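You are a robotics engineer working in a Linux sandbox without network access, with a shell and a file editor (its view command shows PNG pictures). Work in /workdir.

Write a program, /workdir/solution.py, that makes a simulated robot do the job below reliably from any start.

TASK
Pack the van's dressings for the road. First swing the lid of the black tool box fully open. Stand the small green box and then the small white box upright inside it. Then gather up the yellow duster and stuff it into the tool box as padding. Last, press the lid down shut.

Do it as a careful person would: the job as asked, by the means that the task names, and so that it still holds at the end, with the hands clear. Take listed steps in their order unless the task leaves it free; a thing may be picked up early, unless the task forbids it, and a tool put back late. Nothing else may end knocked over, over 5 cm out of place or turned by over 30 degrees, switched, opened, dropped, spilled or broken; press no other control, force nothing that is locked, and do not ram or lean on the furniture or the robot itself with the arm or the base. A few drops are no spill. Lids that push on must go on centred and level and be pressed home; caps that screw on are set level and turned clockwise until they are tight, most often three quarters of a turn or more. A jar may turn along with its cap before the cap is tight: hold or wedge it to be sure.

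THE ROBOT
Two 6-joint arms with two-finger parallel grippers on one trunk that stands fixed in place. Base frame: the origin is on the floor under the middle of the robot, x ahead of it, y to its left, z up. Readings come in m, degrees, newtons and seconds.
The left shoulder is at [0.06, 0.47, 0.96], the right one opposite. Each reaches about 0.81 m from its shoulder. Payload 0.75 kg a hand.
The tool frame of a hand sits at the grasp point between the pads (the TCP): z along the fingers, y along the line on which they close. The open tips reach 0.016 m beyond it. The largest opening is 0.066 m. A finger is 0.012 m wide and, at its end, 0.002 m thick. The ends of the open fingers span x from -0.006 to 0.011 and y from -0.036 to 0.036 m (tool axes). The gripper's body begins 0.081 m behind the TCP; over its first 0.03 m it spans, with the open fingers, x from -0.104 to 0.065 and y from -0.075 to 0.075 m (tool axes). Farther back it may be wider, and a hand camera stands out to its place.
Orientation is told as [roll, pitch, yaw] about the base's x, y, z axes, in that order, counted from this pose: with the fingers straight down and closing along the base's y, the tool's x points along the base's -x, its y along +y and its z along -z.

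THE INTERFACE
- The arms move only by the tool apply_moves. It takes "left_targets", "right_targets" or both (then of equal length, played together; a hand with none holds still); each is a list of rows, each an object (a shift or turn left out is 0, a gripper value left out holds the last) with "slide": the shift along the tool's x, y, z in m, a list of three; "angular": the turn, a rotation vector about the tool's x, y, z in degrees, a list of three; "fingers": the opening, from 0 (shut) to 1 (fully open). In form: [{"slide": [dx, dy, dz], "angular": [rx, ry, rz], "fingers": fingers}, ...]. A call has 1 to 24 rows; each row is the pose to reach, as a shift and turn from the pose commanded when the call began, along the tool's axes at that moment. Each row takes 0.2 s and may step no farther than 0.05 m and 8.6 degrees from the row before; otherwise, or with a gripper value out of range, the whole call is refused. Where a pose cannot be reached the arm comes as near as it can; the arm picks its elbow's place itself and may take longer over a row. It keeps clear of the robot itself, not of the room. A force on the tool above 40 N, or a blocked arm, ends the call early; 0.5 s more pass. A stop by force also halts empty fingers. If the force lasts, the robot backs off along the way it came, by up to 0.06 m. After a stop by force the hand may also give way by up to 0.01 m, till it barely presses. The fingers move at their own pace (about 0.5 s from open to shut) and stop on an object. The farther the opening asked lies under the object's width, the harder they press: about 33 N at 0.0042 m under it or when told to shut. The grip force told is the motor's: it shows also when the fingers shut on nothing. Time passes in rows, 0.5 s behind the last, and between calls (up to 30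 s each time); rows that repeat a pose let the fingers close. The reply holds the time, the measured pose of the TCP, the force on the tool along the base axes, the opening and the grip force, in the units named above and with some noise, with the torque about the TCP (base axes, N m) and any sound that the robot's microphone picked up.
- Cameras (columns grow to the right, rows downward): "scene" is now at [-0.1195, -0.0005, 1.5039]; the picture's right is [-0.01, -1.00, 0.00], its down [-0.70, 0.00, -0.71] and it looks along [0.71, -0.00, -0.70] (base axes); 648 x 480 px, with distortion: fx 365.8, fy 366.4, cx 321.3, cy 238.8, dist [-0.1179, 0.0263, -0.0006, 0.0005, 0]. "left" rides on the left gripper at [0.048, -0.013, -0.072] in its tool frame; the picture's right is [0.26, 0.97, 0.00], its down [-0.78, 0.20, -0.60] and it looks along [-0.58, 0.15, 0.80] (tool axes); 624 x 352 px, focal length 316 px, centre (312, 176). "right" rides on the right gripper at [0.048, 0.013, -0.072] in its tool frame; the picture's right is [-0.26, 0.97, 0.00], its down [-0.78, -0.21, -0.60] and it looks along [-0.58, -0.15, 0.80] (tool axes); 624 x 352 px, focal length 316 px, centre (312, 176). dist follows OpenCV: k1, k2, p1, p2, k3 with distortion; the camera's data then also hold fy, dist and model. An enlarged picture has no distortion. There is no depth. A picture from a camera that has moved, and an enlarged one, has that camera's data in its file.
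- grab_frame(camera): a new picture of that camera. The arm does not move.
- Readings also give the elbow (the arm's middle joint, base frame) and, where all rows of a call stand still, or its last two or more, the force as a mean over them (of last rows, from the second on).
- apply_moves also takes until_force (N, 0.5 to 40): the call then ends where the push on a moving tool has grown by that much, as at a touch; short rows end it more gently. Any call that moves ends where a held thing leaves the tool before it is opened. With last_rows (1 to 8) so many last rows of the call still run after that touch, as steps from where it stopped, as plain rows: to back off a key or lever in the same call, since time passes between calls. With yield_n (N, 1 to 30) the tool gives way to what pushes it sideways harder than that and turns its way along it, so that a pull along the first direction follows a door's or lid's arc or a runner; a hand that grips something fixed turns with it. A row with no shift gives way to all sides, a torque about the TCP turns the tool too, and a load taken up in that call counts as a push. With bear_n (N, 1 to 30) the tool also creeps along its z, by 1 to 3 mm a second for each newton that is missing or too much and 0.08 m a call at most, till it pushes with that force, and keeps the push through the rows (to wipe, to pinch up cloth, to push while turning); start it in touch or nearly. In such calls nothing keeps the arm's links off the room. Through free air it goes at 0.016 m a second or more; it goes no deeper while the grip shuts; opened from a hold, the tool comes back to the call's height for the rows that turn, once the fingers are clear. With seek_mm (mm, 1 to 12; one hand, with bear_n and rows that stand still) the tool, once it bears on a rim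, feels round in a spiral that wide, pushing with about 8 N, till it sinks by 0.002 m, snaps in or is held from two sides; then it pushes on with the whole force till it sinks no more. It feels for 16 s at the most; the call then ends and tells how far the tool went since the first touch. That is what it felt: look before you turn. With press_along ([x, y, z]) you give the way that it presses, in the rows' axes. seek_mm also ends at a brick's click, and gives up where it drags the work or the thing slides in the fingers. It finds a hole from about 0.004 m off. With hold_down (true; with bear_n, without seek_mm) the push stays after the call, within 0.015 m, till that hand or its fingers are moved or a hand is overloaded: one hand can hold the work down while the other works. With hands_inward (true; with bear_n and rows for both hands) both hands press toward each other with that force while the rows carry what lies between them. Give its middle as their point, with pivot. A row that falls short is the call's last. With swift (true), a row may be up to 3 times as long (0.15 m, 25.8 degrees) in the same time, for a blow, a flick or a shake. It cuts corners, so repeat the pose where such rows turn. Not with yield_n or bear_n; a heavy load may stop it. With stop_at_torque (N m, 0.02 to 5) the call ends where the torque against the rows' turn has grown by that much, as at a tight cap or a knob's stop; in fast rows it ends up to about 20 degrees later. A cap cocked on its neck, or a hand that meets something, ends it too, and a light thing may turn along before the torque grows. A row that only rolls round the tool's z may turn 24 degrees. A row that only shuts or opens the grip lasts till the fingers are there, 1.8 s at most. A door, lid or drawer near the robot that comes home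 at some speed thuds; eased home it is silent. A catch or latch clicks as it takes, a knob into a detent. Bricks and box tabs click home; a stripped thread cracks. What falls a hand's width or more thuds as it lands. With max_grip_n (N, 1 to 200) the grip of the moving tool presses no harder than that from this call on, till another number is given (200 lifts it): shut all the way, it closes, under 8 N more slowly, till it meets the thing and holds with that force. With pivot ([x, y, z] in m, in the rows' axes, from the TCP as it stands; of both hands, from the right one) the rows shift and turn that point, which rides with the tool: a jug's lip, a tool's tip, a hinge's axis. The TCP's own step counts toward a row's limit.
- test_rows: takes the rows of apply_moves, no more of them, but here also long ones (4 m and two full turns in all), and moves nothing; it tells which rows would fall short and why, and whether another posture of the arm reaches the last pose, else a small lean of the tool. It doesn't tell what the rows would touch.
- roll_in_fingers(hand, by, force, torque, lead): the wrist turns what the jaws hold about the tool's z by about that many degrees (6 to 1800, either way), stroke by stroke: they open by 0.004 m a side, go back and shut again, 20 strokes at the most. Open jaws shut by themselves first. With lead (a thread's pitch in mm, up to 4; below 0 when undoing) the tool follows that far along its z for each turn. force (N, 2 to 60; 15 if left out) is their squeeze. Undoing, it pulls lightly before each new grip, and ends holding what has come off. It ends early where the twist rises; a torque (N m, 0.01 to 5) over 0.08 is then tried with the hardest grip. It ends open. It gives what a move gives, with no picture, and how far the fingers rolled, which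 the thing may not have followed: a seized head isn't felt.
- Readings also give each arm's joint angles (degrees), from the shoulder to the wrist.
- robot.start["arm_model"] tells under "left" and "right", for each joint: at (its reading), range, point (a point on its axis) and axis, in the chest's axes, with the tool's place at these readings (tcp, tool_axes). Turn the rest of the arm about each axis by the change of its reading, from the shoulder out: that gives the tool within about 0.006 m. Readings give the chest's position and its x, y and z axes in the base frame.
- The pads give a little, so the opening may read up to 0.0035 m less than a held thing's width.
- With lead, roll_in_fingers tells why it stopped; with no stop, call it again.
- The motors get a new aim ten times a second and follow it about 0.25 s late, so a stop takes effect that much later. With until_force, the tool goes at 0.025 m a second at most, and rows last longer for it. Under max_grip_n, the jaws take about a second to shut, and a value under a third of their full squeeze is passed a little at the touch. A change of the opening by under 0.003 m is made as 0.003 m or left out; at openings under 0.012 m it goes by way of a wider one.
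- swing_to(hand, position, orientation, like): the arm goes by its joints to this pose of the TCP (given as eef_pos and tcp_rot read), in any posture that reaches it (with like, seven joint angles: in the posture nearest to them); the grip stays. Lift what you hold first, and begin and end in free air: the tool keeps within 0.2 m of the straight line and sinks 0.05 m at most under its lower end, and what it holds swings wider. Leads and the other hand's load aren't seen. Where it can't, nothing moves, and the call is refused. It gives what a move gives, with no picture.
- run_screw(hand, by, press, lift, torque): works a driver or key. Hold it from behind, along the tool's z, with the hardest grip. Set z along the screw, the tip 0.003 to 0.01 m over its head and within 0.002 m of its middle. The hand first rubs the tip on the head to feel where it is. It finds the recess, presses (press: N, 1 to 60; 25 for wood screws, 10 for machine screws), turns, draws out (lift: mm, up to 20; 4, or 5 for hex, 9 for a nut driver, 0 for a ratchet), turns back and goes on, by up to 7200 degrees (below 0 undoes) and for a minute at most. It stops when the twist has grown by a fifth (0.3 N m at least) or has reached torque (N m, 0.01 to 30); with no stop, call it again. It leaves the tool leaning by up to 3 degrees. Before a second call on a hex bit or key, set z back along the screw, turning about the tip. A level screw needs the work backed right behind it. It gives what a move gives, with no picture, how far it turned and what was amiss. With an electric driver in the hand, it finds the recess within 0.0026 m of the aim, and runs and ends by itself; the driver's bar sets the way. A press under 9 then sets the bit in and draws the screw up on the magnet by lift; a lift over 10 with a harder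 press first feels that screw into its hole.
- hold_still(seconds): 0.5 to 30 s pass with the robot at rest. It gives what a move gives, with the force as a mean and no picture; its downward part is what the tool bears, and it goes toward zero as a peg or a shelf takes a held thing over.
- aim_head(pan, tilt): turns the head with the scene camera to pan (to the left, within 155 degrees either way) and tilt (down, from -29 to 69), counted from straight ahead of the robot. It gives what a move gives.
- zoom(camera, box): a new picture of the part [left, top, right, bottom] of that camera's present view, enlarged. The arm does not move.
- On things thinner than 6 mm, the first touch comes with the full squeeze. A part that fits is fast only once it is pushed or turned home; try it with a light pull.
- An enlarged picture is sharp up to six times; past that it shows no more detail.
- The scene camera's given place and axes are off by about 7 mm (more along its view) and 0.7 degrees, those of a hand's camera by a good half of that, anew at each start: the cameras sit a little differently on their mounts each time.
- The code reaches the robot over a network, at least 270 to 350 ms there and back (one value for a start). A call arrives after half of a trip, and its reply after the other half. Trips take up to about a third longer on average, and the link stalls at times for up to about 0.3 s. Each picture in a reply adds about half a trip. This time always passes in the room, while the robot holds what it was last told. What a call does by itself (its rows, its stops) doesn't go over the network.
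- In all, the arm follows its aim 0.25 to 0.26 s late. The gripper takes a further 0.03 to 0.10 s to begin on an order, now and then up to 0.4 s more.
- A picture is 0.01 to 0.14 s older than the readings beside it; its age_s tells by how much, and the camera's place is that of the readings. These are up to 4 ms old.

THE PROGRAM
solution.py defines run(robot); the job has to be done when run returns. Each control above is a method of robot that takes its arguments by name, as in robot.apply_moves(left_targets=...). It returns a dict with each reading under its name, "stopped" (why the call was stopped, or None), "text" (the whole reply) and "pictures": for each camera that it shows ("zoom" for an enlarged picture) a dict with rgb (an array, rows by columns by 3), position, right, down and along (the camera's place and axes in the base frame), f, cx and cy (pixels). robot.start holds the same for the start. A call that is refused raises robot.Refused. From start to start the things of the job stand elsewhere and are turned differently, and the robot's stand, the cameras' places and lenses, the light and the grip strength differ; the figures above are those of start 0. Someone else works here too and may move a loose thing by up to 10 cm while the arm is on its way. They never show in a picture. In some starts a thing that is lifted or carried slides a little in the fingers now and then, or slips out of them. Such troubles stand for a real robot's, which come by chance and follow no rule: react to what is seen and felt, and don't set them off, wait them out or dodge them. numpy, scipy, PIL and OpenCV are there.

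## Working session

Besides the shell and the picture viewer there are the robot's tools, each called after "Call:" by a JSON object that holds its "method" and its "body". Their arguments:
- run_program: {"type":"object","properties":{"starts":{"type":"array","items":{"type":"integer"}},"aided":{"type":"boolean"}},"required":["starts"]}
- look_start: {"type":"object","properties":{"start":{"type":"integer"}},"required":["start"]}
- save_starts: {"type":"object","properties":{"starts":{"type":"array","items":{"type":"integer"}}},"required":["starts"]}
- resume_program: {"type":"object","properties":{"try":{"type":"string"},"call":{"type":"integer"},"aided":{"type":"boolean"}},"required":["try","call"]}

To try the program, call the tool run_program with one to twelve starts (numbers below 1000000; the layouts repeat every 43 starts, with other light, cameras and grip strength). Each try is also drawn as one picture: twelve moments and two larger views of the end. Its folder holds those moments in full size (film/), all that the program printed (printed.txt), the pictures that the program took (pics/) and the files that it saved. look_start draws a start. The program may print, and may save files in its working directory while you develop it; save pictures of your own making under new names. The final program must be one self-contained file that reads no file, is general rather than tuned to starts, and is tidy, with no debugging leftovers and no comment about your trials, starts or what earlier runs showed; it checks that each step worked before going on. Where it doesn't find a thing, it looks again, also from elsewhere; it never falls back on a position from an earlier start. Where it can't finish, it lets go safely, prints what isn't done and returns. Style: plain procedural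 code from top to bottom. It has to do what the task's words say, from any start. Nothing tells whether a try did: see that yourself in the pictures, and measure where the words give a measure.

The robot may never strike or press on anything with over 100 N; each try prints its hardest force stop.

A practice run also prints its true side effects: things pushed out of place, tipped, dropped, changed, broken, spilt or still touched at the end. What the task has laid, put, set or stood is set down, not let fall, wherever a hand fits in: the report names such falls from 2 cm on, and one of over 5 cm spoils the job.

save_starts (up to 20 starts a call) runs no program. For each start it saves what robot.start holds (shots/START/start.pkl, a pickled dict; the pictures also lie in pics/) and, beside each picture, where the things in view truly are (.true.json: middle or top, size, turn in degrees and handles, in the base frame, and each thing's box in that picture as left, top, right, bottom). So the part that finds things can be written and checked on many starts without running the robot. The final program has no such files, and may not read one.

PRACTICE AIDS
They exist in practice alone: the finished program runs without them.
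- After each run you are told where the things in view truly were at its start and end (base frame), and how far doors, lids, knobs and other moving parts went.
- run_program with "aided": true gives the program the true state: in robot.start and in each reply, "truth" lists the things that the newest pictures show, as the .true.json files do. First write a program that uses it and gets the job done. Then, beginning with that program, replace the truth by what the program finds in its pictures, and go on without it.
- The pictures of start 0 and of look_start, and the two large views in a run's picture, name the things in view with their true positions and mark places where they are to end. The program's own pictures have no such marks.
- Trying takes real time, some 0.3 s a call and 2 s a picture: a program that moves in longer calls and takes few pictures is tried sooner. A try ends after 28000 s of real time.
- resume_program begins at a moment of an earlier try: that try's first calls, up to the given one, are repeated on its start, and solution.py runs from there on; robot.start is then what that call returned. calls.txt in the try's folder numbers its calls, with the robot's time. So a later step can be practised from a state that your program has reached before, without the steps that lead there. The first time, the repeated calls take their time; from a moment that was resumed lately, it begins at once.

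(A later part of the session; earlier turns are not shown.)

```bash
cd /workdir && wc -l src/*.py && cat src/a_head.py src/b_geom.py src/c_path.py
```

```text
   53 src/a_head.py
  228 src/b_geom.py
   72 src/c_path.py
  153 src/d_move.py
  328 src/e_plan.py
  398 src/f_see.py
  385 src/g_steps.py
 1617 total
"""Pack the van's dressings: open the tool box, stand two cartons in it, add the duster, shut it.

Lengths are in metres and angles in radians. A pose is a pair (position, axes) in the base frame.
The tool box's own frame has x along its length and y towards its hinge. A point of the lid is
given as (along the hinge, out from the hinge, up from the lid's rim).
"""
import functools
import itertools

import cv2
import numpy as np
from scipy import ndimage
from scipy.spatial.transform import Rotation

rad = np.radians
UP = np.array([0.0, 0.0, 1.0])
FINGERS_DOWN = np.diag([-1.0, 1.0, -1.0])

TABLE_Z = 0.88
TABLE_DEPTH = 0.365
BOX_HALF = np.array([0.197, 0.1])
BOX_HEIGHT = 0.123
BOX_FLOOR = 0.004
HINGE = np.array([0.0, 0.106, 0.124])
LID_REACH = 0.207
LID_DEPTH = 0.05
LID_OPEN = rad(105)
LID_POISED = rad(67)
LID_HELD = rad(72)
LID_FALLS = rad(52)
CARTONS = {"green": np.array([0.066, 0.04, 0.065]), "white": np.array([0.066, 0.04, 0.08])}

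SHOULDER = {"left": np.array([0.06, 0.47, 0.96]), "right": np.array([0.06, -0.47, 0.96])}
OTHER = {"left": "right", "right": "left"}
UPPER_ARM = np.array([0.06, 0.0, 0.3])
FOREARM = 0.3
HAND = 0.2
TIP = 0.016
WIDEST = 0.066
DECK_Z = 0.833
DECK_MIDDLE = np.array([-0.0315, 0.0, DECK_Z - 0.001])
DECK_HALF = np.array([0.2095, 0.602, 0.001])
MOUNT_ERROR = np.array([0.007, 0.007, 0.007, 0.012, 0.012, 0.012])
HOME = rad([0, -19.3, 91, 0, 109, 0])
EYE = np.array([0.048, 0.0, -0.072])
SIGHT = np.array([-0.5, 0.0, 0.866])
LOOK = (0.02, 0, -0.065)
JOINT_LOW = rad([-110, -60, 24, -150, 14, -166])
JOINT_HIGH = rad([110, 62, 152, 150, 118, 166])


class Failed(Exception):
    """A step that cannot be finished."""


# ---------------------------------------------------------------- geometry

def turn(axis, angle):
    """Rotation matrices about x (0), y (1) or z (2), for one angle or an array of them."""
    angle = np.asarray(angle, float)
    i, j = (axis + 1) % 3, (axis + 2) % 3
    m = np.zeros(angle.shape + (3, 3))
    m[..., axis, axis] = 1
    m[..., i, i] = m[..., j, j] = np.cos(angle)
    m[..., j, i] = np.sin(angle)
    m[..., i, j] = -np.sin(angle)
    return m


def apply(axes, vectors):
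    return (axes @ np.asarray(vectors, float)[..., None])[..., 0]


def grid(*values):
    """All combinations of the values, one flat array for each argument."""
    return [v.ravel() for v in np.meshgrid(*values, indexing="ij")]


def tool_axes(heading, tilt, roll=0.0):
    """Fingers tilted from straight down towards a heading, then rolled about their own line."""
    return turn(2, heading) @ turn(1, -np.asarray(tilt)) @ FINGERS_DOWN @ turn(2, roll)


def ground(x):
    """The height of what a thing at this x stands on: the robot's deck or the table."""
    return np.where(x < DECK_MIDDLE[0] + DECK_HALF[0], DECK_Z, TABLE_Z)


def box_pose(box):
    return np.array([box[0], box[1], TABLE_Z]), turn(2, box[2])


def box_point(box, points):
    origin, axes = box_pose(box)
    return origin + apply(axes, points)


def in_box_frame(box, points):
    origin, axes = box_pose(box)
    return (points - origin) @ axes


def in_box(box, points, margin=0.0):
    return np.all(np.abs(in_box_frame(box, points)[..., :2]) < BOX_HALF + margin, -1)


def lid_pose(box, angle):
    """The hinge's middle and the lid's axes; the second axis runs from the hinge to the front."""
    return box_point(box, HINGE), turn(2, box[2]) @ turn(0, -np.asarray(angle)) @ turn(2, np.pi)


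def lid_point(box, angle, points):
    origin, axes = lid_pose(box, angle)
    return origin + apply(axes, points)


# ---------------------------------------------------------------- the arms

def link_poses(side, q):
    """Poses of upper arm, forearm, lower forearm, wrist and tool for rows of joint angles."""
    upper = turn(2, q[..., 0]) @ turn(1, q[..., 1])
    fore = upper @ turn(1, q[..., 2] - np.pi / 2)
    lower = fore @ turn(0, q[..., 3])
    wrist = lower @ turn(1, q[..., 4])
    tool = wrist @ turn(0, q[..., 5]) @ turn(1, np.pi / 2)
    elbow = SHOULDER[side] + upper @ UPPER_ARM
    centre = elbow + FOREARM * fore[..., 0]
    shoulder = np.broadcast_to(SHOULDER[side], elbow.shape)
    return [(shoulder, upper), (elbow, fore), (centre, lower), (centre, wrist),
            (centre + HAND * tool[..., 2], tool)]


def tool_pose(side, q):
    return link_poses(side, np.asarray(q))[-1]


def joints_for(side, position, axes):
    """Elbow-up joint angles for tool poses; out of reach, the elbow comes out beyond its limit."""
    arm = position - HAND * axes[..., 2] - SHOULDER[side]
    out, up = np.hypot(arm[..., 0], arm[..., 1]), arm[..., 2]
    length = np.linalg.norm(UPPER_ARM)
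    span = np.minimum(np.hypot(out, up), length + FOREARM)
    rise = np.arctan2(up, out) + np.arccos(
        np.clip((length ** 2 + span ** 2 - FOREARM ** 2) / (2 * length * span), -1, 1))
    slope = np.arctan2(up - length * np.sin(rise), out - length * np.cos(rise))
    waist = np.arctan2(arm[..., 1], arm[..., 0])
    shoulder = np.arctan2(UPPER_ARM[2], UPPER_ARM[0]) - rise
    m = np.swapaxes(turn(2, waist) @ turn(1, -slope), -1, -2) @ axes @ turn(1, -np.pi / 2)
    return np.stack([waist, shoulder, np.pi / 2 - shoulder - slope,
                     np.arctan2(m[..., 1, 0], -m[..., 2, 0]), np.arccos(np.clip(m[..., 0, 0], -1, 1)),
                     np.arctan2(m[..., 0, 1], m[..., 0, 2])], -1)


def within_limits(q):
    bracket_on_forearm = (np.abs(q[..., 5]) > rad(105)) & (q[..., 4] > rad(100))
    return np.all((q > JOINT_LOW) & (q < JOINT_HIGH), -1) & ~bracket_on_forearm


def finger_balls(opening):
    """Balls (x, y, z, radius) in the tool frame that cover both fingers."""
    slices = [(0.002, 0.001, 0.012, 0.004), (0.005, 0.003, 0.002, 0.005), (0.008, 0.006, -0.011, 0.007),
              (0.011, 0.011, -0.026, 0.009), (0.015, 0.019, -0.046, 0.012), (0.012, 0.02, -0.067, 0.012)]
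    return np.array([(0.001 + a * x, b * (opening / 2 + y), z, r)
                     for x, y, z, r in slices for a in (-1, 1) for b in (-1, 1)])


LINK_BALLS = [
    np.array([(0, 0, z, 0.026) for z in (0.14, 0.18, 0.22)]
             + [(x, y, 0.29, 0.034) for x in (0.0, 0.045) for y in (-0.022, 0.022)]),
    np.array([(x, y, 0, 0.029) for x in (0.02, 0.055) for y in (-0.022, 0.022)]
             + [(x, 0, 0, 0.024) for x in (0.09, 0.115, 0.14, 0.165, 0.19)]),
    np.array([(x, y, 0, 0.026) for x in (-0.078, -0.052, -0.026, 0.0) for y in (-0.016, 0.016)]),
    np.array([(x, y, 0, 0.024) for x in (0.025, 0.05) for y in (-0.014, 0.014)]),
    np.array([(x * (0.021 - 0.18 * abs(y)), y, -0.092, 0.013)
              for x in (-1, 1) for y in (-0.064, -0.043, -0.021, 0.0, 0.021, 0.043, 0.064)]
             + [(0.054, -0.014, -0.08, 0.014), (0.054, 0.014, -0.08, 0.014), (-0.012, 0, -0.12, 0.028),
                (-0.058, 0, -0.132, 0.016), (-0.092, 0, -0.122, 0.03)])]


def arm_balls(side, q, opening, load=None):
    """Centres and radii of the balls that cover the arm, then the fingers, then any load."""
    poses = link_poses(side, q)
    parts = list(zip(poses, LINK_BALLS))
    if opening is not None:
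        parts.append((poses[-1], finger_balls(opening)))
    if load is not None:
        parts.append(((poses[-1][0], np.eye(3)) if load["hangs"] else poses[-1], load["balls"]))
    centres = [p[..., None, :] + balls[:, :3] @ np.swapaxes(axes, -1, -2) for (p, axes), balls in parts]
    return np.concatenate(centres, -2), np.concatenate([balls[:, 3] for _, balls in parts])


# ---------------------------------------------------------------- obstacles

def block(pose, low, high):
    """A cuboid as (centre, axes, half size), from two opposite corners in a frame."""
    low, high = np.array(low, float), np.array(high, float)
    return pose[0] + pose[1] @ (low + high) / 2, pose[1], np.abs(high - low) / 2


def room_blocks(world):
    """The table, the pegboard with its hooks and what hangs on them, and the robot's own trunk."""
    base = (np.zeros(3), np.eye(3))
    back = world["back"]
    return [block(base, (back - TABLE_DEPTH, -2, 0), (2, 2, TABLE_Z)),
            block(base, (back - 0.014, -2, TABLE_Z + 0.21), (2, 2, 3)),
            block(base, (back - 0.08, -2, TABLE_Z + 0.4), (2, -0.1, 3)),
            block(base, (back - 0.08, -2, TABLE_Z + 0.46), (2, 2, 3)),
            block(base, (back + 0.01, -2, 0), (2, 2, 3)),
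            block(base, (-1, -0.15, 0), (-0.03, 0.15, 3))]


def tub_blocks(box):
    pose = box_pose(box)
    x, y = BOX_HALF
    return ([block(pose, (s * (x - 0.008), -y, 0), (s * x, y, BOX_HEIGHT)) for s in (-1, 1)]
            + [block(pose, (-x, s * (y - 0.008), 0), (x, s * (y + 0.003), BOX_HEIGHT)) for s in (-1, 1)])


def lid_blocks(box, angle, hollow=False):
    """The lid's shell (or just its top and front), its carrying handle and its two latch plates."""
    pose = lid_pose(box, angle)
    x = BOX_HALF[0]
    shell = [(0.003, LID_DEPTH - 0.005), (LID_REACH - 0.006, 0)] if hollow else [(0.003, 0)]
    return ([block(pose, (-x, y, z), (x, LID_REACH, LID_DEPTH)) for y, z in shell]
            + [block(pose, (-0.07, 0.095, LID_DEPTH), (0.07, 0.117, LID_DEPTH + 0.033))]
            + [block(pose, (s * 0.09, LID_REACH, -0.013), (s * 0.135, LID_REACH + 0.005, 0.025)) for s in (-1, 1)])


def arm_blocks(side, q):
    return [block(pose, (balls[:, :3] - balls[:, 3:]).min(0), (balls[:, :3] + balls[:, 3:]).max(0))
            for pose, balls in zip(link_poses(side, q), LINK_BALLS)]


def carton_block(carton):
    return carton["centre"], carton["axes"], carton["size"] / 2


def carton_balls(size):
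    """Balls that fill a carton, about its middle."""
    return np.array([(*(np.array(corner) * (size / 2 - 0.009)), 0.011)
                     for corner in itertools.product((-1, 0, 1), (-1, 1), (-1, 0, 1))])


def carton_points(carton):
    return carton["centre"] + carton_balls(carton["size"])[:, :3] @ carton["axes"].T


def obstacles(world, without=()):
    blocks = room_blocks(world)
    if "tub" not in without:
        blocks += tub_blocks(world["box"])
    if "lid" not in without:
        blocks += lid_blocks(world["box"], world["lid"])
    return blocks + [carton_block(c) for name, c in world["cartons"].items() if name not in without]


def distance_to(blocks, centres, radii):
    """The least gap between any ball and any block, for each row of balls."""
    centres = centres.astype(np.float32)
    gaps = np.full(centres.shape[:-1], 9, np.float32)
    for middle, axes, half in blocks:
        d = np.abs((centres - np.float32(middle)) @ np.float32(axes)) - np.float32(half)
        deepest = np.maximum(np.maximum(d[..., 0], d[..., 1]), d[..., 2])
        np.maximum(d, 0, out=d)
        np.minimum(gaps, np.sqrt(np.einsum("...i,...i", d, d)) + np.minimum(deepest, 0), out=gaps)
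    return (gaps - radii).min(-1)


def clearance(side, q, blocks, opening, load=None):
    """Free room round the arm for rows of joint angles; -1 where the joints are out of range."""
    q = np.atleast_2d(q)
    room = np.full(len(q), -1.0)
    good = np.flatnonzero(within_limits(q))
    for i in range(0, len(good), 500):
        rows = good[i:i + 500]
        centres, radii = arm_balls(side, q[rows], opening, load)
        hand = slice(len(LINK_BALLS[0]) + len(LINK_BALLS[1]), None)
        own_base = np.linalg.norm(centres[:, hand] - SHOULDER[side], axis=-1) - radii[hand] - 0.1
        room[rows] = np.min([distance_to(blocks, centres, radii), own_base.min(-1),
                             (centres[..., 2] - radii).min(-1) - DECK_Z], 0)
    return room


# ---------------------------------------------------------------- paths

LEVER = np.array([0.5, 0.5, 0.35, 0.15, 0.2, 0.15])


def stride(a, b):
    """About how far the hand travels between two sets of joint angles."""
    return np.linalg.norm((a - b) * LEVER, axis=-1)


def between(a, b, step):
    return np.linspace(a, b, int(np.ceil(stride(a, b) / step)) + 1)[1:]


def grow_trees(start, goal, free, rng, tries):
    """Join two postures by growing a random tree from each; None if they do not meet."""
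    trees = [[[start]], [[goal]]]
    for i in range(tries):
        target = start + rng.uniform() * (goal - start) + rng.normal(size=6) * rad([18, 22, 22, 35, 28, 35])
        target = np.clip(target, JOINT_LOW + 0.02, JOINT_HIGH - 0.02)
        ends = {}
        for k in (i % 2, 1 - i % 2):
            branch = trees[k][np.argmin(stride(np.array([b[-1] for b in trees[k]]), target))]
            steps = between(branch[-1], target, 0.012)
            passed = int(np.cumprod(free(steps)).sum())
            if passed == 0:
                break
            trees[k] += [branch + [steps[n]] for n in range(passed - 1, -1, -6)]
            ends[k] = branch + [steps[passed - 1]]
            target = steps[passed - 1]
            if len(ends) == 2 and passed == len(steps):
                return ends[0] + ends[1][-2::-1]
    return None


def shorten(path, free, rng):
    for _ in range(40):
        dense = np.vstack([path[:1]] + [between(a, b, 0.02) for a, b in zip(path, path[1:])])
        i, j = np.sort(rng.choice(len(dense), 2, replace=False))
        if free(between(dense[i], dense[j], 0.012)).all():
            path = list(dense[:i + 1]) + list(dense[j:])
    return path


def plan_path(start, goal, room, least=0.005):
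    """Postures from start to goal with as wide a berth as can be found, or None."""
    rng = np.random.default_rng(0)
    at_start, at_goal = room(np.array([start, goal])) - 0.003
    for margin in (0.04, 0.028, 0.019, 0.012, 0.005):
        if margin < least:
            break

        def free(q):
            need = np.minimum(at_start + 0.15 * stride(q, start), at_goal + 0.15 * stride(q, goal))
            return room(q) >= np.minimum(need, margin)

        if stride(start, goal) < 0.005 or free(between(start, goal, 0.012)).all():
            return [start, goal]
        path = grow_trees(start, goal, free, rng, 250)
        if path is not None:
            return shorten(path, free, rng)
    return None


def straight(side, a, b, step=0.008):
    """Postures that carry the tool along a straight line from pose a to pose b."""
    spin = Rotation.from_matrix(a[1].T @ b[1]).as_rotvec()
    count = int(np.ceil(max(np.linalg.norm(b[0] - a[0]) / step, np.linalg.norm(spin) / rad(3), 1)))
    t = np.linspace(0, 1, count + 1)[:, None]
    return joints_for(side, a[0] + t * (b[0] - a[0]), a[1] @ Rotation.from_rotvec(t * spin).as_matrix())
```

```bash
cd /workdir && cat src/d_move.py src/e_plan.py
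```

```text
# ---------------------------------------------------------------- moving

def call(job, control, **arguments):
    reply = getattr(job["robot"], control)(**arguments)
    job["clicked"] |= "click" in reply["text"]
    if "t" in reply:
        job["reply"] = reply
    return reply


def reading_signs(side):
    return np.array([1, 1, 1, 1, 1, 1] if side == "right" else [-1, 1, 1, -1, 1, -1])


def joints_now(job, side):
    return rad(np.delete(job["reply"][side + "_joint angles"], 2)) * reading_signs(side)


def pose_now(job, side):
    return tool_pose(side, joints_now(job, side))


def grip_width(job, side):
    return job["reply"][side + "_grip_width"]


def lead(side, q, slack):
    """How far a command has to run ahead of each joint, against friction and the arm's weight."""
    reach = np.linalg.norm((tool_pose(side, q)[0] - SHOULDER[side])[:2])
    return rad(slack * [0.2, 0.4 + reach, 0.55, 0.1, 0.3, 0.1] - [0, 2.5 * reach, 0, 0, 0, 0])


def take_over(job, side):
    """Command the posture that the arm is in, so that later rows count from a known pose."""
    arm = job[side]
    q = joints_now(job, side)
    arm.update(q=q, slack=np.zeros(6), trim=np.zeros(6), sent=q + lead(side, q, np.zeros(6)))
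    position, axes = tool_pose(side, arm["sent"])
    try:
        call(job, "swing_to", hand=side, position=position.tolist(),
             orientation=Rotation.from_matrix(axes @ FINGERS_DOWN).as_euler("xyz", degrees=True).tolist(),
             like=list(job["reply"][side + "_joint angles"]))
    except job["robot"].Refused:
        arm["sent"] = q


def rows_to(job, side, commands):
    origin, axes = tool_pose(side, job[side]["sent"])
    positions, turns = tool_pose(side, commands)
    spins = Rotation.from_matrix(axes.T @ turns).as_rotvec(degrees=True)
    return [{"slide": slide.tolist(), "angular": spin.tolist(), "fingers": job[side]["opening"] / WIDEST}
            for slide, spin in zip((positions - origin) @ axes, spins)]


def send(job, side, commands, **options):
    """Play joint commands as rows. False if the arm was stopped or fell short."""
    arm = job[side]
    rows = []
    for command in commands:
        last = rows[-1] if rows else arm["sent"]
        (p0, a0), (p1, a1) = tool_pose(side, last), tool_pose(side, command)
        parts = max(np.linalg.norm(p1 - p0) / 0.045, Rotation.from_matrix(a0.T @ a1).magnitude() / rad(7.8), 1)
        rows += list(np.linspace(last, command, int(np.ceil(parts)) + 1)[1:])
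    for i in range(0, len(rows), 24):
        batch = np.array(rows[i:i + 24])
        reply = call(job, "apply_moves", **{side + "_targets": rows_to(job, side, batch)}, **options)
        arm["sent"] = batch[-1]
        if reply["stopped"] or "out of reach" in reply["text"]:
            take_over(job, side)
            return False
    return True


def follow(job, side, path, pace=0.03, **options):
    """Move through the postures, about `pace` for each row."""
    arm = job[side]
    path = np.vstack([arm["q"], path])
    along = np.concatenate([[0], np.cumsum(stride(path[1:], path[:-1]))])
    marks = np.linspace(0, along[-1], int(along[-1] / pace) + 2)[1:]
    commands = []
    for q in np.stack([np.interp(marks, along, joint) for joint in path.T], -1):
        arm["slack"] = np.clip(arm["slack"] + (q - arm["q"]) / rad(0.4), -1, 1)
        arm["trim"] = arm["trim"] * np.exp(-stride(q, arm["q"]) / 0.2)
        arm["q"] = q
        commands.append(q + lead(side, q, arm["slack"]) + arm["trim"])
    return send(job, side, commands + commands[-1:], **options)


def lag(job, side):
    return np.linalg.norm(pose_now(job, side)[0] - tool_pose(side, job[side]["q"])[0])


def settle(job, side, within=0.003):
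    """Take out what is left between the wanted and the measured posture."""
    arm = job[side]
    for _ in range(3):
        if lag(job, side) < within:
            return
        miss = arm["q"] - joints_now(job, side)
        way = np.sign(miss) * (np.abs(miss) * LEVER > 0.0012)
        arm["trim"] = arm["trim"] + np.clip(miss, -0.02, 0.02) * (way * arm["slack"] > 0.9)
        arm["slack"] = np.where(way != 0, way, arm["slack"])
        send(job, side, [arm["q"] + lead(side, arm["q"], arm["slack"]) + arm["trim"]] * 2)


def slide_through(job, side, poses, pace=0.025, **options):
    """Carry the tool from pose to pose on straight lines, without a halt."""
    poses = [tool_pose(side, job[side]["q"])] + list(poses)
    path = np.vstack([straight(side, a, b) for a, b in zip(poses, poses[1:])])
    usable = np.all((path > JOINT_LOW - rad(6)) & (path < JOINT_HIGH + rad(4)), -1)
    usable[1:] &= stride(path[1:], path[:-1]) < 0.1
    count = int(np.cumprod(usable).sum())
    return count > 1 and follow(job, side, path[1:count], pace, **options) and count == len(path)


def pressing(job, side, way, force):
    """The options that make a move push along a direction with that force."""
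    return {"bear_n": force, "press_along": (way @ tool_pose(side, job[side]["sent"])[1]).tolist()}


def bear(job, side, way, force, rows, **options):
    """Creep along a direction till the tool pushes with that force."""
    return send(job, side, [job[side]["sent"]] * rows, **pressing(job, side, way, force), **options)


def reach(job, side, pose, pace=0.025):
    """Slide to a pose, also past a stop that the joints' friction causes. False if the tool is held back."""
    for _ in range(3):
        way = pose[0] - pose_now(job, side)[0]
        through = slide_through(job, side, [pose], pace)
        left = pose[0] - pose_now(job, side)[0]
        if through:
            return np.linalg.norm(left) < (0.012 if left @ way > 0 else 0.02)
        if np.linalg.norm(way) - np.linalg.norm(left) < 0.004:
            break
    return False


def set_fingers(job, side, opening, **options):
    job[side]["opening"] = opening
    return send(job, side, [job[side]["sent"]] * 2, **options)


def travel(job, side, goal, blocks=None, load=None, pace=0.045):
    """Go to a posture by a way that clears everything."""
    blocks = (blocks or obstacles(job)) + arm_blocks(OTHER[side], job[OTHER[side]]["q"])
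    opening = grip_width(job, side)
    path = plan_path(job[side]["q"], goal, lambda q: clearance(side, q, blocks, opening, load))
    if path is None:
        raise Failed(f"the {side} arm has no clear way")
    return follow(job, side, np.array(path), pace)


# ---------------------------------------------------------------- choosing poses

HEADINGS = rad(np.arange(-180, 180, 15))
ROLLS = rad([0, 90, 180, 270])
RELEASE = 0.056


def shifted(pose, shift=(0, 0, 0), own=(0, 0, 0)):
    """A pose moved along the base's axes and along its own."""
    return pose[0] + shift + apply(pose[1], own), pose[1]


def reachable(side, stages):
    """Postures for stages of (poses, obstacles, opening), and which candidates the arm can follow."""
    postures = np.array([joints_for(side, *poses) for poses, _, _ in stages])
    return postures, within_limits(postures).all(0) & (np.abs(np.diff(postures, axis=0)) < rad(45)).all((0, 2))


def room_along(side, stages, postures):
    room = np.ones(postures.shape[1])
    for q, (_, blocks, opening) in zip(postures, stages):
        alive = room > -0.02
        room[alive] = np.minimum(room[alive], clearance(side, q[alive], blocks, opening))
    return room


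def worth(room, ample):
    return np.minimum(room, ample) + 2 * np.minimum(room - 0.012, 0)


def strain(postures):
    """What speaks against series of postures: a stretched elbow or wrist, and a twisted forearm, aim less truly."""
    lowest, twist = postures.min(0), np.abs(postures[..., 3]).max(0)
    return (0.0005 * np.abs(postures[0] - HOME)[:, 3:].sum(-1) + 0.006 * np.maximum(twist - rad(40), 0)
            + np.maximum(rad([50, 35, 55]) - lowest[:, [2, 4, 4]], 0) @ [0.02, 0.01, 0.01])


def fits(job, plan):
    """Whether a plan has room enough; after failed tries, a graze is put up with."""
    return plan["room"] >= -min(job["variety"], 0.006)


def choose(job, stages, poses, cost, ample, sides=("left", "right")):
    """The arm and the series of poses with the most room (up to ample) for the least cost."""
    best = {"score": -1.0, "room": -1.0}
    for side in sides:
        postures, usable = reachable(side, stages)
        total = cost + strain(postures) + job["variety"] * job["random"].random(len(usable))
        order = np.flatnonzero(usable)[np.argsort(total[usable])]
        for rows in np.split(order, range(400, len(order), 400)):
            if len(rows) == 0 or ample - total[rows[0]] <= best["score"]:
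                break
            room = room_along(side, stages, postures[:, rows])
            score = worth(room, ample) - total[rows]
            if score.max() > best["score"]:
                k = rows[np.argmax(score)]
                best = {"side": side, "score": score.max(), "room": room[np.argmax(score)], "index": k,
                        "poses": [(p[k], axes[k]) for p, axes in poses]}
    return best


def plan_look(job, point, unlike=()):
    """A pose from which a hand's camera looks steeply down on a point, past the tool box,
    and along another line of sight than those given."""
    distance, heading, tilt, roll = grid([0.18, 0.23, 0.28], HEADINGS, rad(np.arange(0, 76, 15)), ROLLS)
    axes = tool_axes(heading, tilt, roll)
    sight = apply(axes, SIGHT)
    pose = (point - distance[:, None] * sight - apply(axes, EYE), axes)
    ray = point - np.linspace(0.03, 0.18, 8)[:, None] * sight[:, None]
    gap = distance_to(tub_blocks(job["box"]) + lid_blocks(job["box"], job["lid"]), ray, 0)
    cost = 0.02 * np.abs(np.arccos(-sight[:, 2]) - rad(20)) + 0.5 * np.maximum(0.04 - gap, 0) + 0.05 * distance
    cost += sum(0.05 * np.maximum(0.5 - np.linalg.norm(sight - other, axis=-1), 0) for other in unlike)
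    return choose(job, [(pose, obstacles(job), WIDEST)], [pose], cost, 0.03)


def against_lid(box, angle, spots, axes, opens, gap=0.0):
    """Tool poses in which the shut fingers lie against the lid, from inside or from outside."""
    origin, frame = lid_pose(box, angle)
    balls = finger_balls(0.0)
    tcp = spots - TIP * (frame.T @ axes)[..., 2]
    x, y, z = np.moveaxis(tcp[:, None] + balls[:, :3] @ np.swapaxes(frame.T @ axes, -1, -2), -1, 0)
    radius = balls[:, 3]
    inset = np.minimum(BOX_HALF[0] - np.abs(x), LID_REACH - y)
    if opens:
        face = np.where((inset > radius + 0.008) & (gap == 0), LID_DEPTH - 0.005, -gap)
        shift = np.where(inset > -radius / 2, face - radius - z, np.inf).min(-1)
    else:
        shift = np.where(inset > -radius / 2, LID_DEPTH + gap + radius - z, -np.inf).max(-1)
    return origin + apply(frame, tcp + shift[:, None] * UP), axes


def plan_lid_push(job, angles, holder=None):
    """Shut fingers, well inside the lid's sweep, that push it through these angles, clear of an arm that holds it."""
    opens = angles[-1] > angles[0]
    x, y, gap, heading, tilt, roll = grid([-0.165, -0.12, 0.12, 0.165], [0.09, 0.12, 0.15, 0.18], [0.016, 0.032],
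                                          HEADINGS, rad(np.arange(0, 121, 15)), rad(np.arange(0, 360, 45)))
    spots, axes = np.stack([x, y, 0 * x], -1), tool_axes(heading, tilt, roll)
    poses = [against_lid(job["box"], angles[0], spots, axes, opens, gap[:, None])]
    stages = [(poses[0], obstacles(job) + (arm_blocks(holder, job[holder]["q"]) if holder else []), 0.0)]
    for angle in angles:
        poses.append(against_lid(job["box"], angle, spots, axes, opens))
        stages += [(poses[-1], obstacles({**job, "lid": angle}), None), (poses[-1], obstacles(job, ["lid"]), 0.0)]
    hinge, frame = lid_pose(job["box"], np.mean(angles))
    radius = np.linalg.norm(np.cross(shifted(poses[0], own=(0, 0, TIP))[0] - hinge, frame[:, 0]), axis=-1)
    cost = 0.004 * (1 - np.abs(axes[..., 2] @ frame[:, 2])) + 0.05 * (0.18 - y) + 3 * np.maximum(radius - 0.188, 0)
    return choose(job, stages, poses, cost, 0.03, [OTHER[holder]] if holder else SHOULDER)


def plan_lid_pinch(job, side):
    """A pinch on the lid's side wall that turns it almost to its balance, for the other hand to get behind it."""
    y, skew, tilt, along, roll = grid([0.15, 0.165], rad([-20, -10, 0, 10, 20]), rad(np.arange(50, 91, 10)),
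                                      [0, 0.5, 1], [0, np.pi])
    end = np.sign((SHOULDER[side] - SHOULDER[OTHER[side]]) @ lid_pose(job["box"], 0)[1][:, 0])
    spots = np.stack([end * (BOX_HALF[0] - 0.002) + 0 * y, y, 0.008 + 0 * y], -1)
    angles = np.linspace(job["lid"], LID_HELD, 3)
    poses = [(lid_point(job["box"], angle, spots),
              tool_axes(job["box"][2] + np.pi / 2 + skew, tilt + along * (job["lid"] - angle), roll))
             for angle in angles]
    poses = [shifted(poses[0], own=(0, 0, -0.07))] + poses + [shifted(poses[-1], -0.005 * UP, (0, 0, -0.06))]
    stages = [(poses[0], obstacles(job), RELEASE), (poses[-1], obstacles({**job, "lid": LID_HELD}), RELEASE)]
    for angle, pose in zip(angles, poses[1:]):
        stages += [(pose, obstacles({**job, "lid": angle}), None),
                   (pose, obstacles(job, ["lid"]) + lid_blocks(job["box"], angle, hollow=True), 0.004)]
    plan = choose(job, stages, poses, 0.02 * np.abs(skew) + 0.15 * (0.165 - y) + 0.01 * (1 - along), 0.018, [side])
    if "poses" in plan:
        holding = {**job, "lid": LID_HELD, side: {"q": joints_for(side, *plan["poses"][-2])}}
        push = plan_lid_push(holding, [LID_HELD, LID_FALLS], side)
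        plan.update(score=plan["score"] + push["score"], room=min(plan["room"], push["room"]))
    return plan


def plan_lid_press(job):
    """Shut fingertips, as upright as may be, on the front of the lowered lid."""
    x, heading, tilt, roll = grid(np.linspace(-0.15, 0.15, 7), HEADINGS, rad(np.arange(0, 61, 7.5)), ROLLS)
    touch = shifted((lid_point(job["box"], job["lid"], np.stack([x, 0.172 + 0 * x, LID_DEPTH + 0 * x], -1)),
                     tool_axes(heading, tilt, roll)), own=(0, 0, -TIP))
    poses = [shifted(touch, 0.035 * UP), touch]
    stages = [(poses[0], obstacles(job), 0.0), (shifted(touch, -0.02 * UP), obstacles(job), None)]
    return choose(job, stages, poses, 0.015 * tilt + 0.02 * np.abs(x), ample=0.015)


def plan_box_shift(job, distance):
    """Shut fingertips at the wall that faces the robot, which slide the box that far along x."""
    heading, tilt, roll = grid(HEADINGS, rad(np.arange(0, 76, 7.5)), ROLLS)
    way, towards = np.sign(distance), -box_pose(job["box"])[1][0, :2]
    reach = np.min((BOX_HALF - 0.004 + 0.008 * way) / np.maximum(np.abs(towards), 1e-6))
    tips = np.tile(box_point(job["box"], [*(towards * reach), BOX_HEIGHT - 0.025]), (len(tilt), 1))
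    touch = shifted((tips, tool_axes(heading, tilt, roll)), own=(0, 0, -TIP))
    poses = [shifted(touch, shift) for shift in ((-0.035 * way, 0, 0.05), (-0.035 * way, 0, 0), (distance, 0, 0))]
    moved = {**job, "box": job["box"] + (distance, 0, 0)}
    stages = [(poses[0], obstacles(job), 0.0), (poses[1], obstacles(job), 0.0), (poses[2], obstacles(moved), None),
              (shifted(poses[2], (-0.015 * way, 0, 0)), obstacles(moved), 0.0)]
    return choose(job, stages, poses, 0.01 * np.abs(touch[1][:, 0, 2]) + 0.003 * tilt, ample=0.012)


def carton_grips():
    """Ways to hold a carton, as poses from the middle of its top, and what each costs."""
    tilt, roll, along, depth = grid(rad(np.arange(-60, 61, 15)), [0, np.pi], [-0.017, 0, 0.017], [0.005, 0.016])
    cost = 0.15 * np.abs(along) + 0.4 * (0.016 - depth) + 0.003 * tilt ** 2
    return np.stack([along, 0 * along, -depth], -1), tool_axes(0 * tilt, tilt, roll), cost


def grip_poses(tops, frames, points, axes):
    return tops + apply(frames, points), frames @ axes


def carton_top(carton):
    return carton["centre"] + carton["axes"][:, 2] * carton["size"][2] / 2


def finger_gap(size, points, axes, opening):
    """How closely the open fingers pass a carton on their way in to these grips."""
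    balls = finger_balls(opening)
    passing = np.vstack([balls - (0, 0, back, 0) for back in np.arange(0, 0.05, 0.01)])
    centres = points[:, None] + passing[:, :3] @ np.swapaxes(axes, -1, -2)
    return distance_to([(-UP * size[2] / 2, np.eye(3), size / 2)], centres, passing[:, 3])


def rate_picks(job, side, name):
    """For each grip: the best score for picking the carton up with it, and how to go about it."""
    carton = job["cartons"][name]
    points, axes, grip_cost = carton_grips()
    grip, lean, twist = grid(np.arange(len(points)), rad([0, -8, 8, -16, 16]), rad([0, -10, 10, -20, 20]))
    slanted = turn(2, twist) @ turn(0, lean) @ axes[grip]
    pose = grip_poses(carton_top(carton), carton["axes"], points[grip], slanted)
    openings = np.array([WIDEST, RELEASE])
    rooms, costs = np.full((2, len(grip), 2), -1.0)
    for k, opening in enumerate(openings):
        stages = [(p, obstacles(job, [name]), opening)
                  for p in (shifted(pose, own=LOOK), pose, shifted(pose, 0.04 * UP))]
        postures, usable = reachable(side, stages)
        rooms[usable, k] = room_along(side, stages, postures[:, usable])
        costs[:, k] = 1.5 * (0.01 - finger_gap(carton["size"], points[grip], slanted, opening)) + 0.5 * strain(postures)
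    eye_height = shifted(pose, own=EYE + LOOK)[0][:, 2] - carton_top(carton)[2]
    cost = grip_cost[grip] + 0.01 * np.abs(lean) + 0.006 * np.abs(twist) + 0.15 * np.maximum(0.05 - eye_height, 0)
    score = (worth(rooms, 0.02) - cost[:, None] - costs).reshape(len(points), -1)
    best = np.argmax(score, 1) + np.arange(len(points)) * score.shape[1]
    return [{"side": side, "score": score.flat[k], "room": rooms.flat[k], "opening": openings[k % 2],
             "point": points[grip[k // 2]], "axes": slanted[k // 2], "held": axes[grip[k // 2]]} for k in best]


def pick_pose(carton, pick):
    return grip_poses(carton_top(carton), carton["axes"], pick["point"], pick["axes"])


def plan_peek(job, name, pick):
    """A pose shortly before a pick from which the hand's camera has the whole carton in its picture."""
    carton = job["cartons"][name]
    position, axes = pick_pose(carton, pick)
    x, z = grid(np.linspace(0, 0.06, 7), [LOOK[2], LOOK[2] - 0.015])
    offsets = np.stack([x, 0 * x, z], -1)
    pose = shifted((position, np.tile(axes, (len(x), 1, 1))), own=offsets)
    rays = (carton_points(carton) - position) @ axes - EYE - offsets[:, None]
    cut_off = np.maximum(rad(20) - np.arctan2(-rays[..., 0], rays[..., 2]).min(-1), 0)
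    cost = 0.05 * cut_off + 0.1 * np.hypot(x, z)
    return choose(job, [(pose, obstacles(job), pick["opening"])], [pose], cost, 0.012, [pick["side"]])


def box_spots(job, name):
    """Places for a carton on the box's floor, towards the chosen end: tops, frames and costs."""
    x, y, yaw = grid(np.linspace(-0.063, 0.147, 11), np.linspace(-0.051, 0.051, 7), HEADINGS)
    tops = box_point(job["box"], np.stack([job["end"] * x, y, 0 * x + BOX_FLOOR + CARTONS[name][2]], -1))
    frames = turn(2, job["box"][2] + yaw)
    balls = carton_balls(CARTONS[name])
    centres = (tops - UP * (CARTONS[name][2] / 2 - 0.03))[:, None] + balls[:, :3] @ np.swapaxes(frames, -1, -2)
    gap = distance_to(obstacles(job, [name]), centres, balls[:, 3])
    others = [carton_block(carton) for other, carton in job["cartons"].items() if other != name]
    gap = np.minimum(gap, distance_to(others, centres, balls[:, 3]) - 0.01)
    cost = 0.07 * (0.147 - x) + 0.6 * np.maximum(0.02 - gap, 0)
    return tops[gap > 0.008], frames[gap > 0.008], cost[gap > 0.008]


def deck_spots(name, side, grip):
    """Places on the robot's own deck from which this arm can take a carton with this grip."""
    y, yaw = grid([-0.1, 0.0, 0.1], HEADINGS)
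    tops, frames = np.stack([0.07 + 0 * y, y, 0 * y + DECK_Z + CARTONS[name][2]], -1), turn(2, yaw)
    pose = grip_poses(tops, frames, grip["point"], grip["held"])
    stages = [(shifted(pose, own=LOOK), [], WIDEST), (pose, [], WIDEST), (shifted(pose, 0.04 * UP), [], WIDEST)]
    postures, usable = reachable(side, stages)
    cost = 0.03 * ~usable + 0.002 * np.abs(postures[1] - HOME)[:, 3:].sum(-1)
    return tops, frames, cost - cost.min()


def plan_placing(job, side, name, spots, picks):
    """The best of these picks together with a spot to stand the carton on."""
    tops, frames, cost = spots
    pick, spot = grid(np.arange(len(picks)), np.arange(len(tops)))
    points, axes, scores = (np.array([p[key] for p in picks])[pick] for key in ("point", "held", "score"))
    pose = grip_poses(tops[spot], frames[spot], points, axes)
    poses = [shifted(pose, h * UP) for h in (0.1, 0.05, 0)]
    plan = choose(job, [(p, obstacles(job, [name]), RELEASE) for p in poses], poses, cost[spot] - scores, 0.02, [side])
    if "index" in plan:
        k = plan["index"]
        plan.update(pick=picks[pick[k]], carton={"centre": tops[spot[k]] - UP * CARTONS[name][2] / 2,
                                                 "axes": frames[spot[k]], "size": CARTONS[name]})
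    return plan


def plan_transfer(job, name):
    """How to get a carton into the box: straight, or by way of the deck for a new grip."""
    spots = box_spots(job, name)
    free = [{"score": -cost, "point": point, "held": axes} for point, axes, cost in zip(*carton_grips())]
    final = max((plan_placing(job, side, name, spots, free) for side in SHOULDER), key=lambda p: p["score"])
    plans = []
    for side in SHOULDER:
        picks = [pick for pick in rate_picks(job, side, name) if fits(job, pick)]
        if not picks or "pick" not in final:
            continue
        plan = plan_placing(job, side, name, spots, picks)
        plans.append({**plan, "ends": plan.get("carton")})
        if job["cartons"][name]["centre"][2] > TABLE_Z:
            plan = plan_placing(job, side, name, deck_spots(name, final["side"], final["pick"]), picks)
            plans.append({**plan, "ends": final["carton"], "score": plan["score"] + final["score"] - 0.028})
    return max(plans, key=lambda plan: plan["score"], default={"score": -1.0, "room": -1.0})


def plan_duster_lift(job, side, point):
    """An upright pinch near a point of the duster, and a lift till the cloth hangs free."""
    dx, dy, yaw, tilt = grid([-0.02, 0, 0.02], [-0.02, 0, 0.02, 0.04], HEADINGS, rad([0, 15, 30, 45]))
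    waist = np.arctan2(*(point - SHOULDER[side])[1::-1])
    tips = point + np.stack([dx, dy, 0 * dx], -1)
    poses = [(tips + (TIP + h) * UP, tool_axes(waist + 0 * yaw, t * tilt, yaw))
             for h, t in ((0.06, 0), (0, 0), (0.1, 0.2), (0.18, 0.6), (0.26, 1))]
    stages = [(pose, obstacles(job), opening) for pose, opening in zip(poses, (WIDEST, None, 0.0, 0.0, 0.0))]
    cost = 0.2 * np.hypot(dx, dy) + 0.004 * np.abs(np.sin(yaw)) + 0.002 * tilt
    return choose(job, stages, poses, cost, 0.02, [side])


def plan_duster_drop(job, side):
    """A way straight down into the free part of the box, deep enough to draw the cloth in."""
    x, low, heading, more, last, roll = grid(np.linspace(-0.125, 0.125, 11), [0.05, 0.08, 0.11, 0.14], HEADINGS,
                                             rad([0, 20, 40, 60]), rad(np.arange(0, 76, 15)), ROLLS)
    foot = box_point(job["box"], np.stack([x, 0 * x, 0 * x], -1))
    poses = [(foot + (low + t * (0.35 - low))[:, None] * UP, tool_axes(heading, last + t * t * more, roll))
             for t in (1, 0.75, 0.5, 0.25, 0)]
    stages = [(pose, obstacles(job), 0.0) for pose in poses[:3]] + [(pose, obstacles(job), 0.03) for pose in poses[3:]]
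    crowding = sum(np.maximum(0.11 - np.linalg.norm((foot - c["centre"])[:, :2], axis=-1), 0)
                   for c in job["cartons"].values())
    cost = 0.15 * crowding + 0.3 * np.maximum(np.abs(x) - 0.075, 0) + 0.15 * low + 0.002 * more
    return choose(job, stages, poses, cost, 0.02, [side])


def plan_tuck(job, point):
    """Shut fingertips that push the cloth down inside the wall over which it hangs at a point."""
    inset, low, heading, tilt, roll = grid([0.025, 0.04, 0.055], [0.02, 0.04, 0.06, 0.08], HEADINGS,
                                           rad(np.arange(0, 61, 15)), ROLLS)
    inner = BOX_HALF - inset[:, None]
    spots = np.clip(in_box_frame(job["box"], point)[:2], -inner, inner)
    axes = tool_axes(heading, tilt, roll)
    poses = [shifted((box_point(job["box"], np.column_stack([spots, low + t * (0.17 - low)])), axes), own=(0, 0, -TIP))
             for t in (1, 0.5, 0)]
    return choose(job, [(pose, obstacles(job), 0.0) for pose in poses], poses, 0.3 * inset + 0.2 * low, 0.012)


def choose_end(job):
    """The end of the open box at which the cartons best stand, with the duster beside them."""
    scores = {}
    for end in (-1, 1):
        world = {**job, "end": end, "cartons": dict(job["cartons"])}
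        scores[end] = 0
        for name in job["cartons"]:
            plan = plan_transfer(world, name)
            scores[end] += plan["score"]
            world["cartons"][name] = plan.get("ends") or world["cartons"][name]
        scores[end] += 0.5 * max(plan_duster_drop(world, "left")["score"], -0.02)
    return max(scores, key=scores.get)
```

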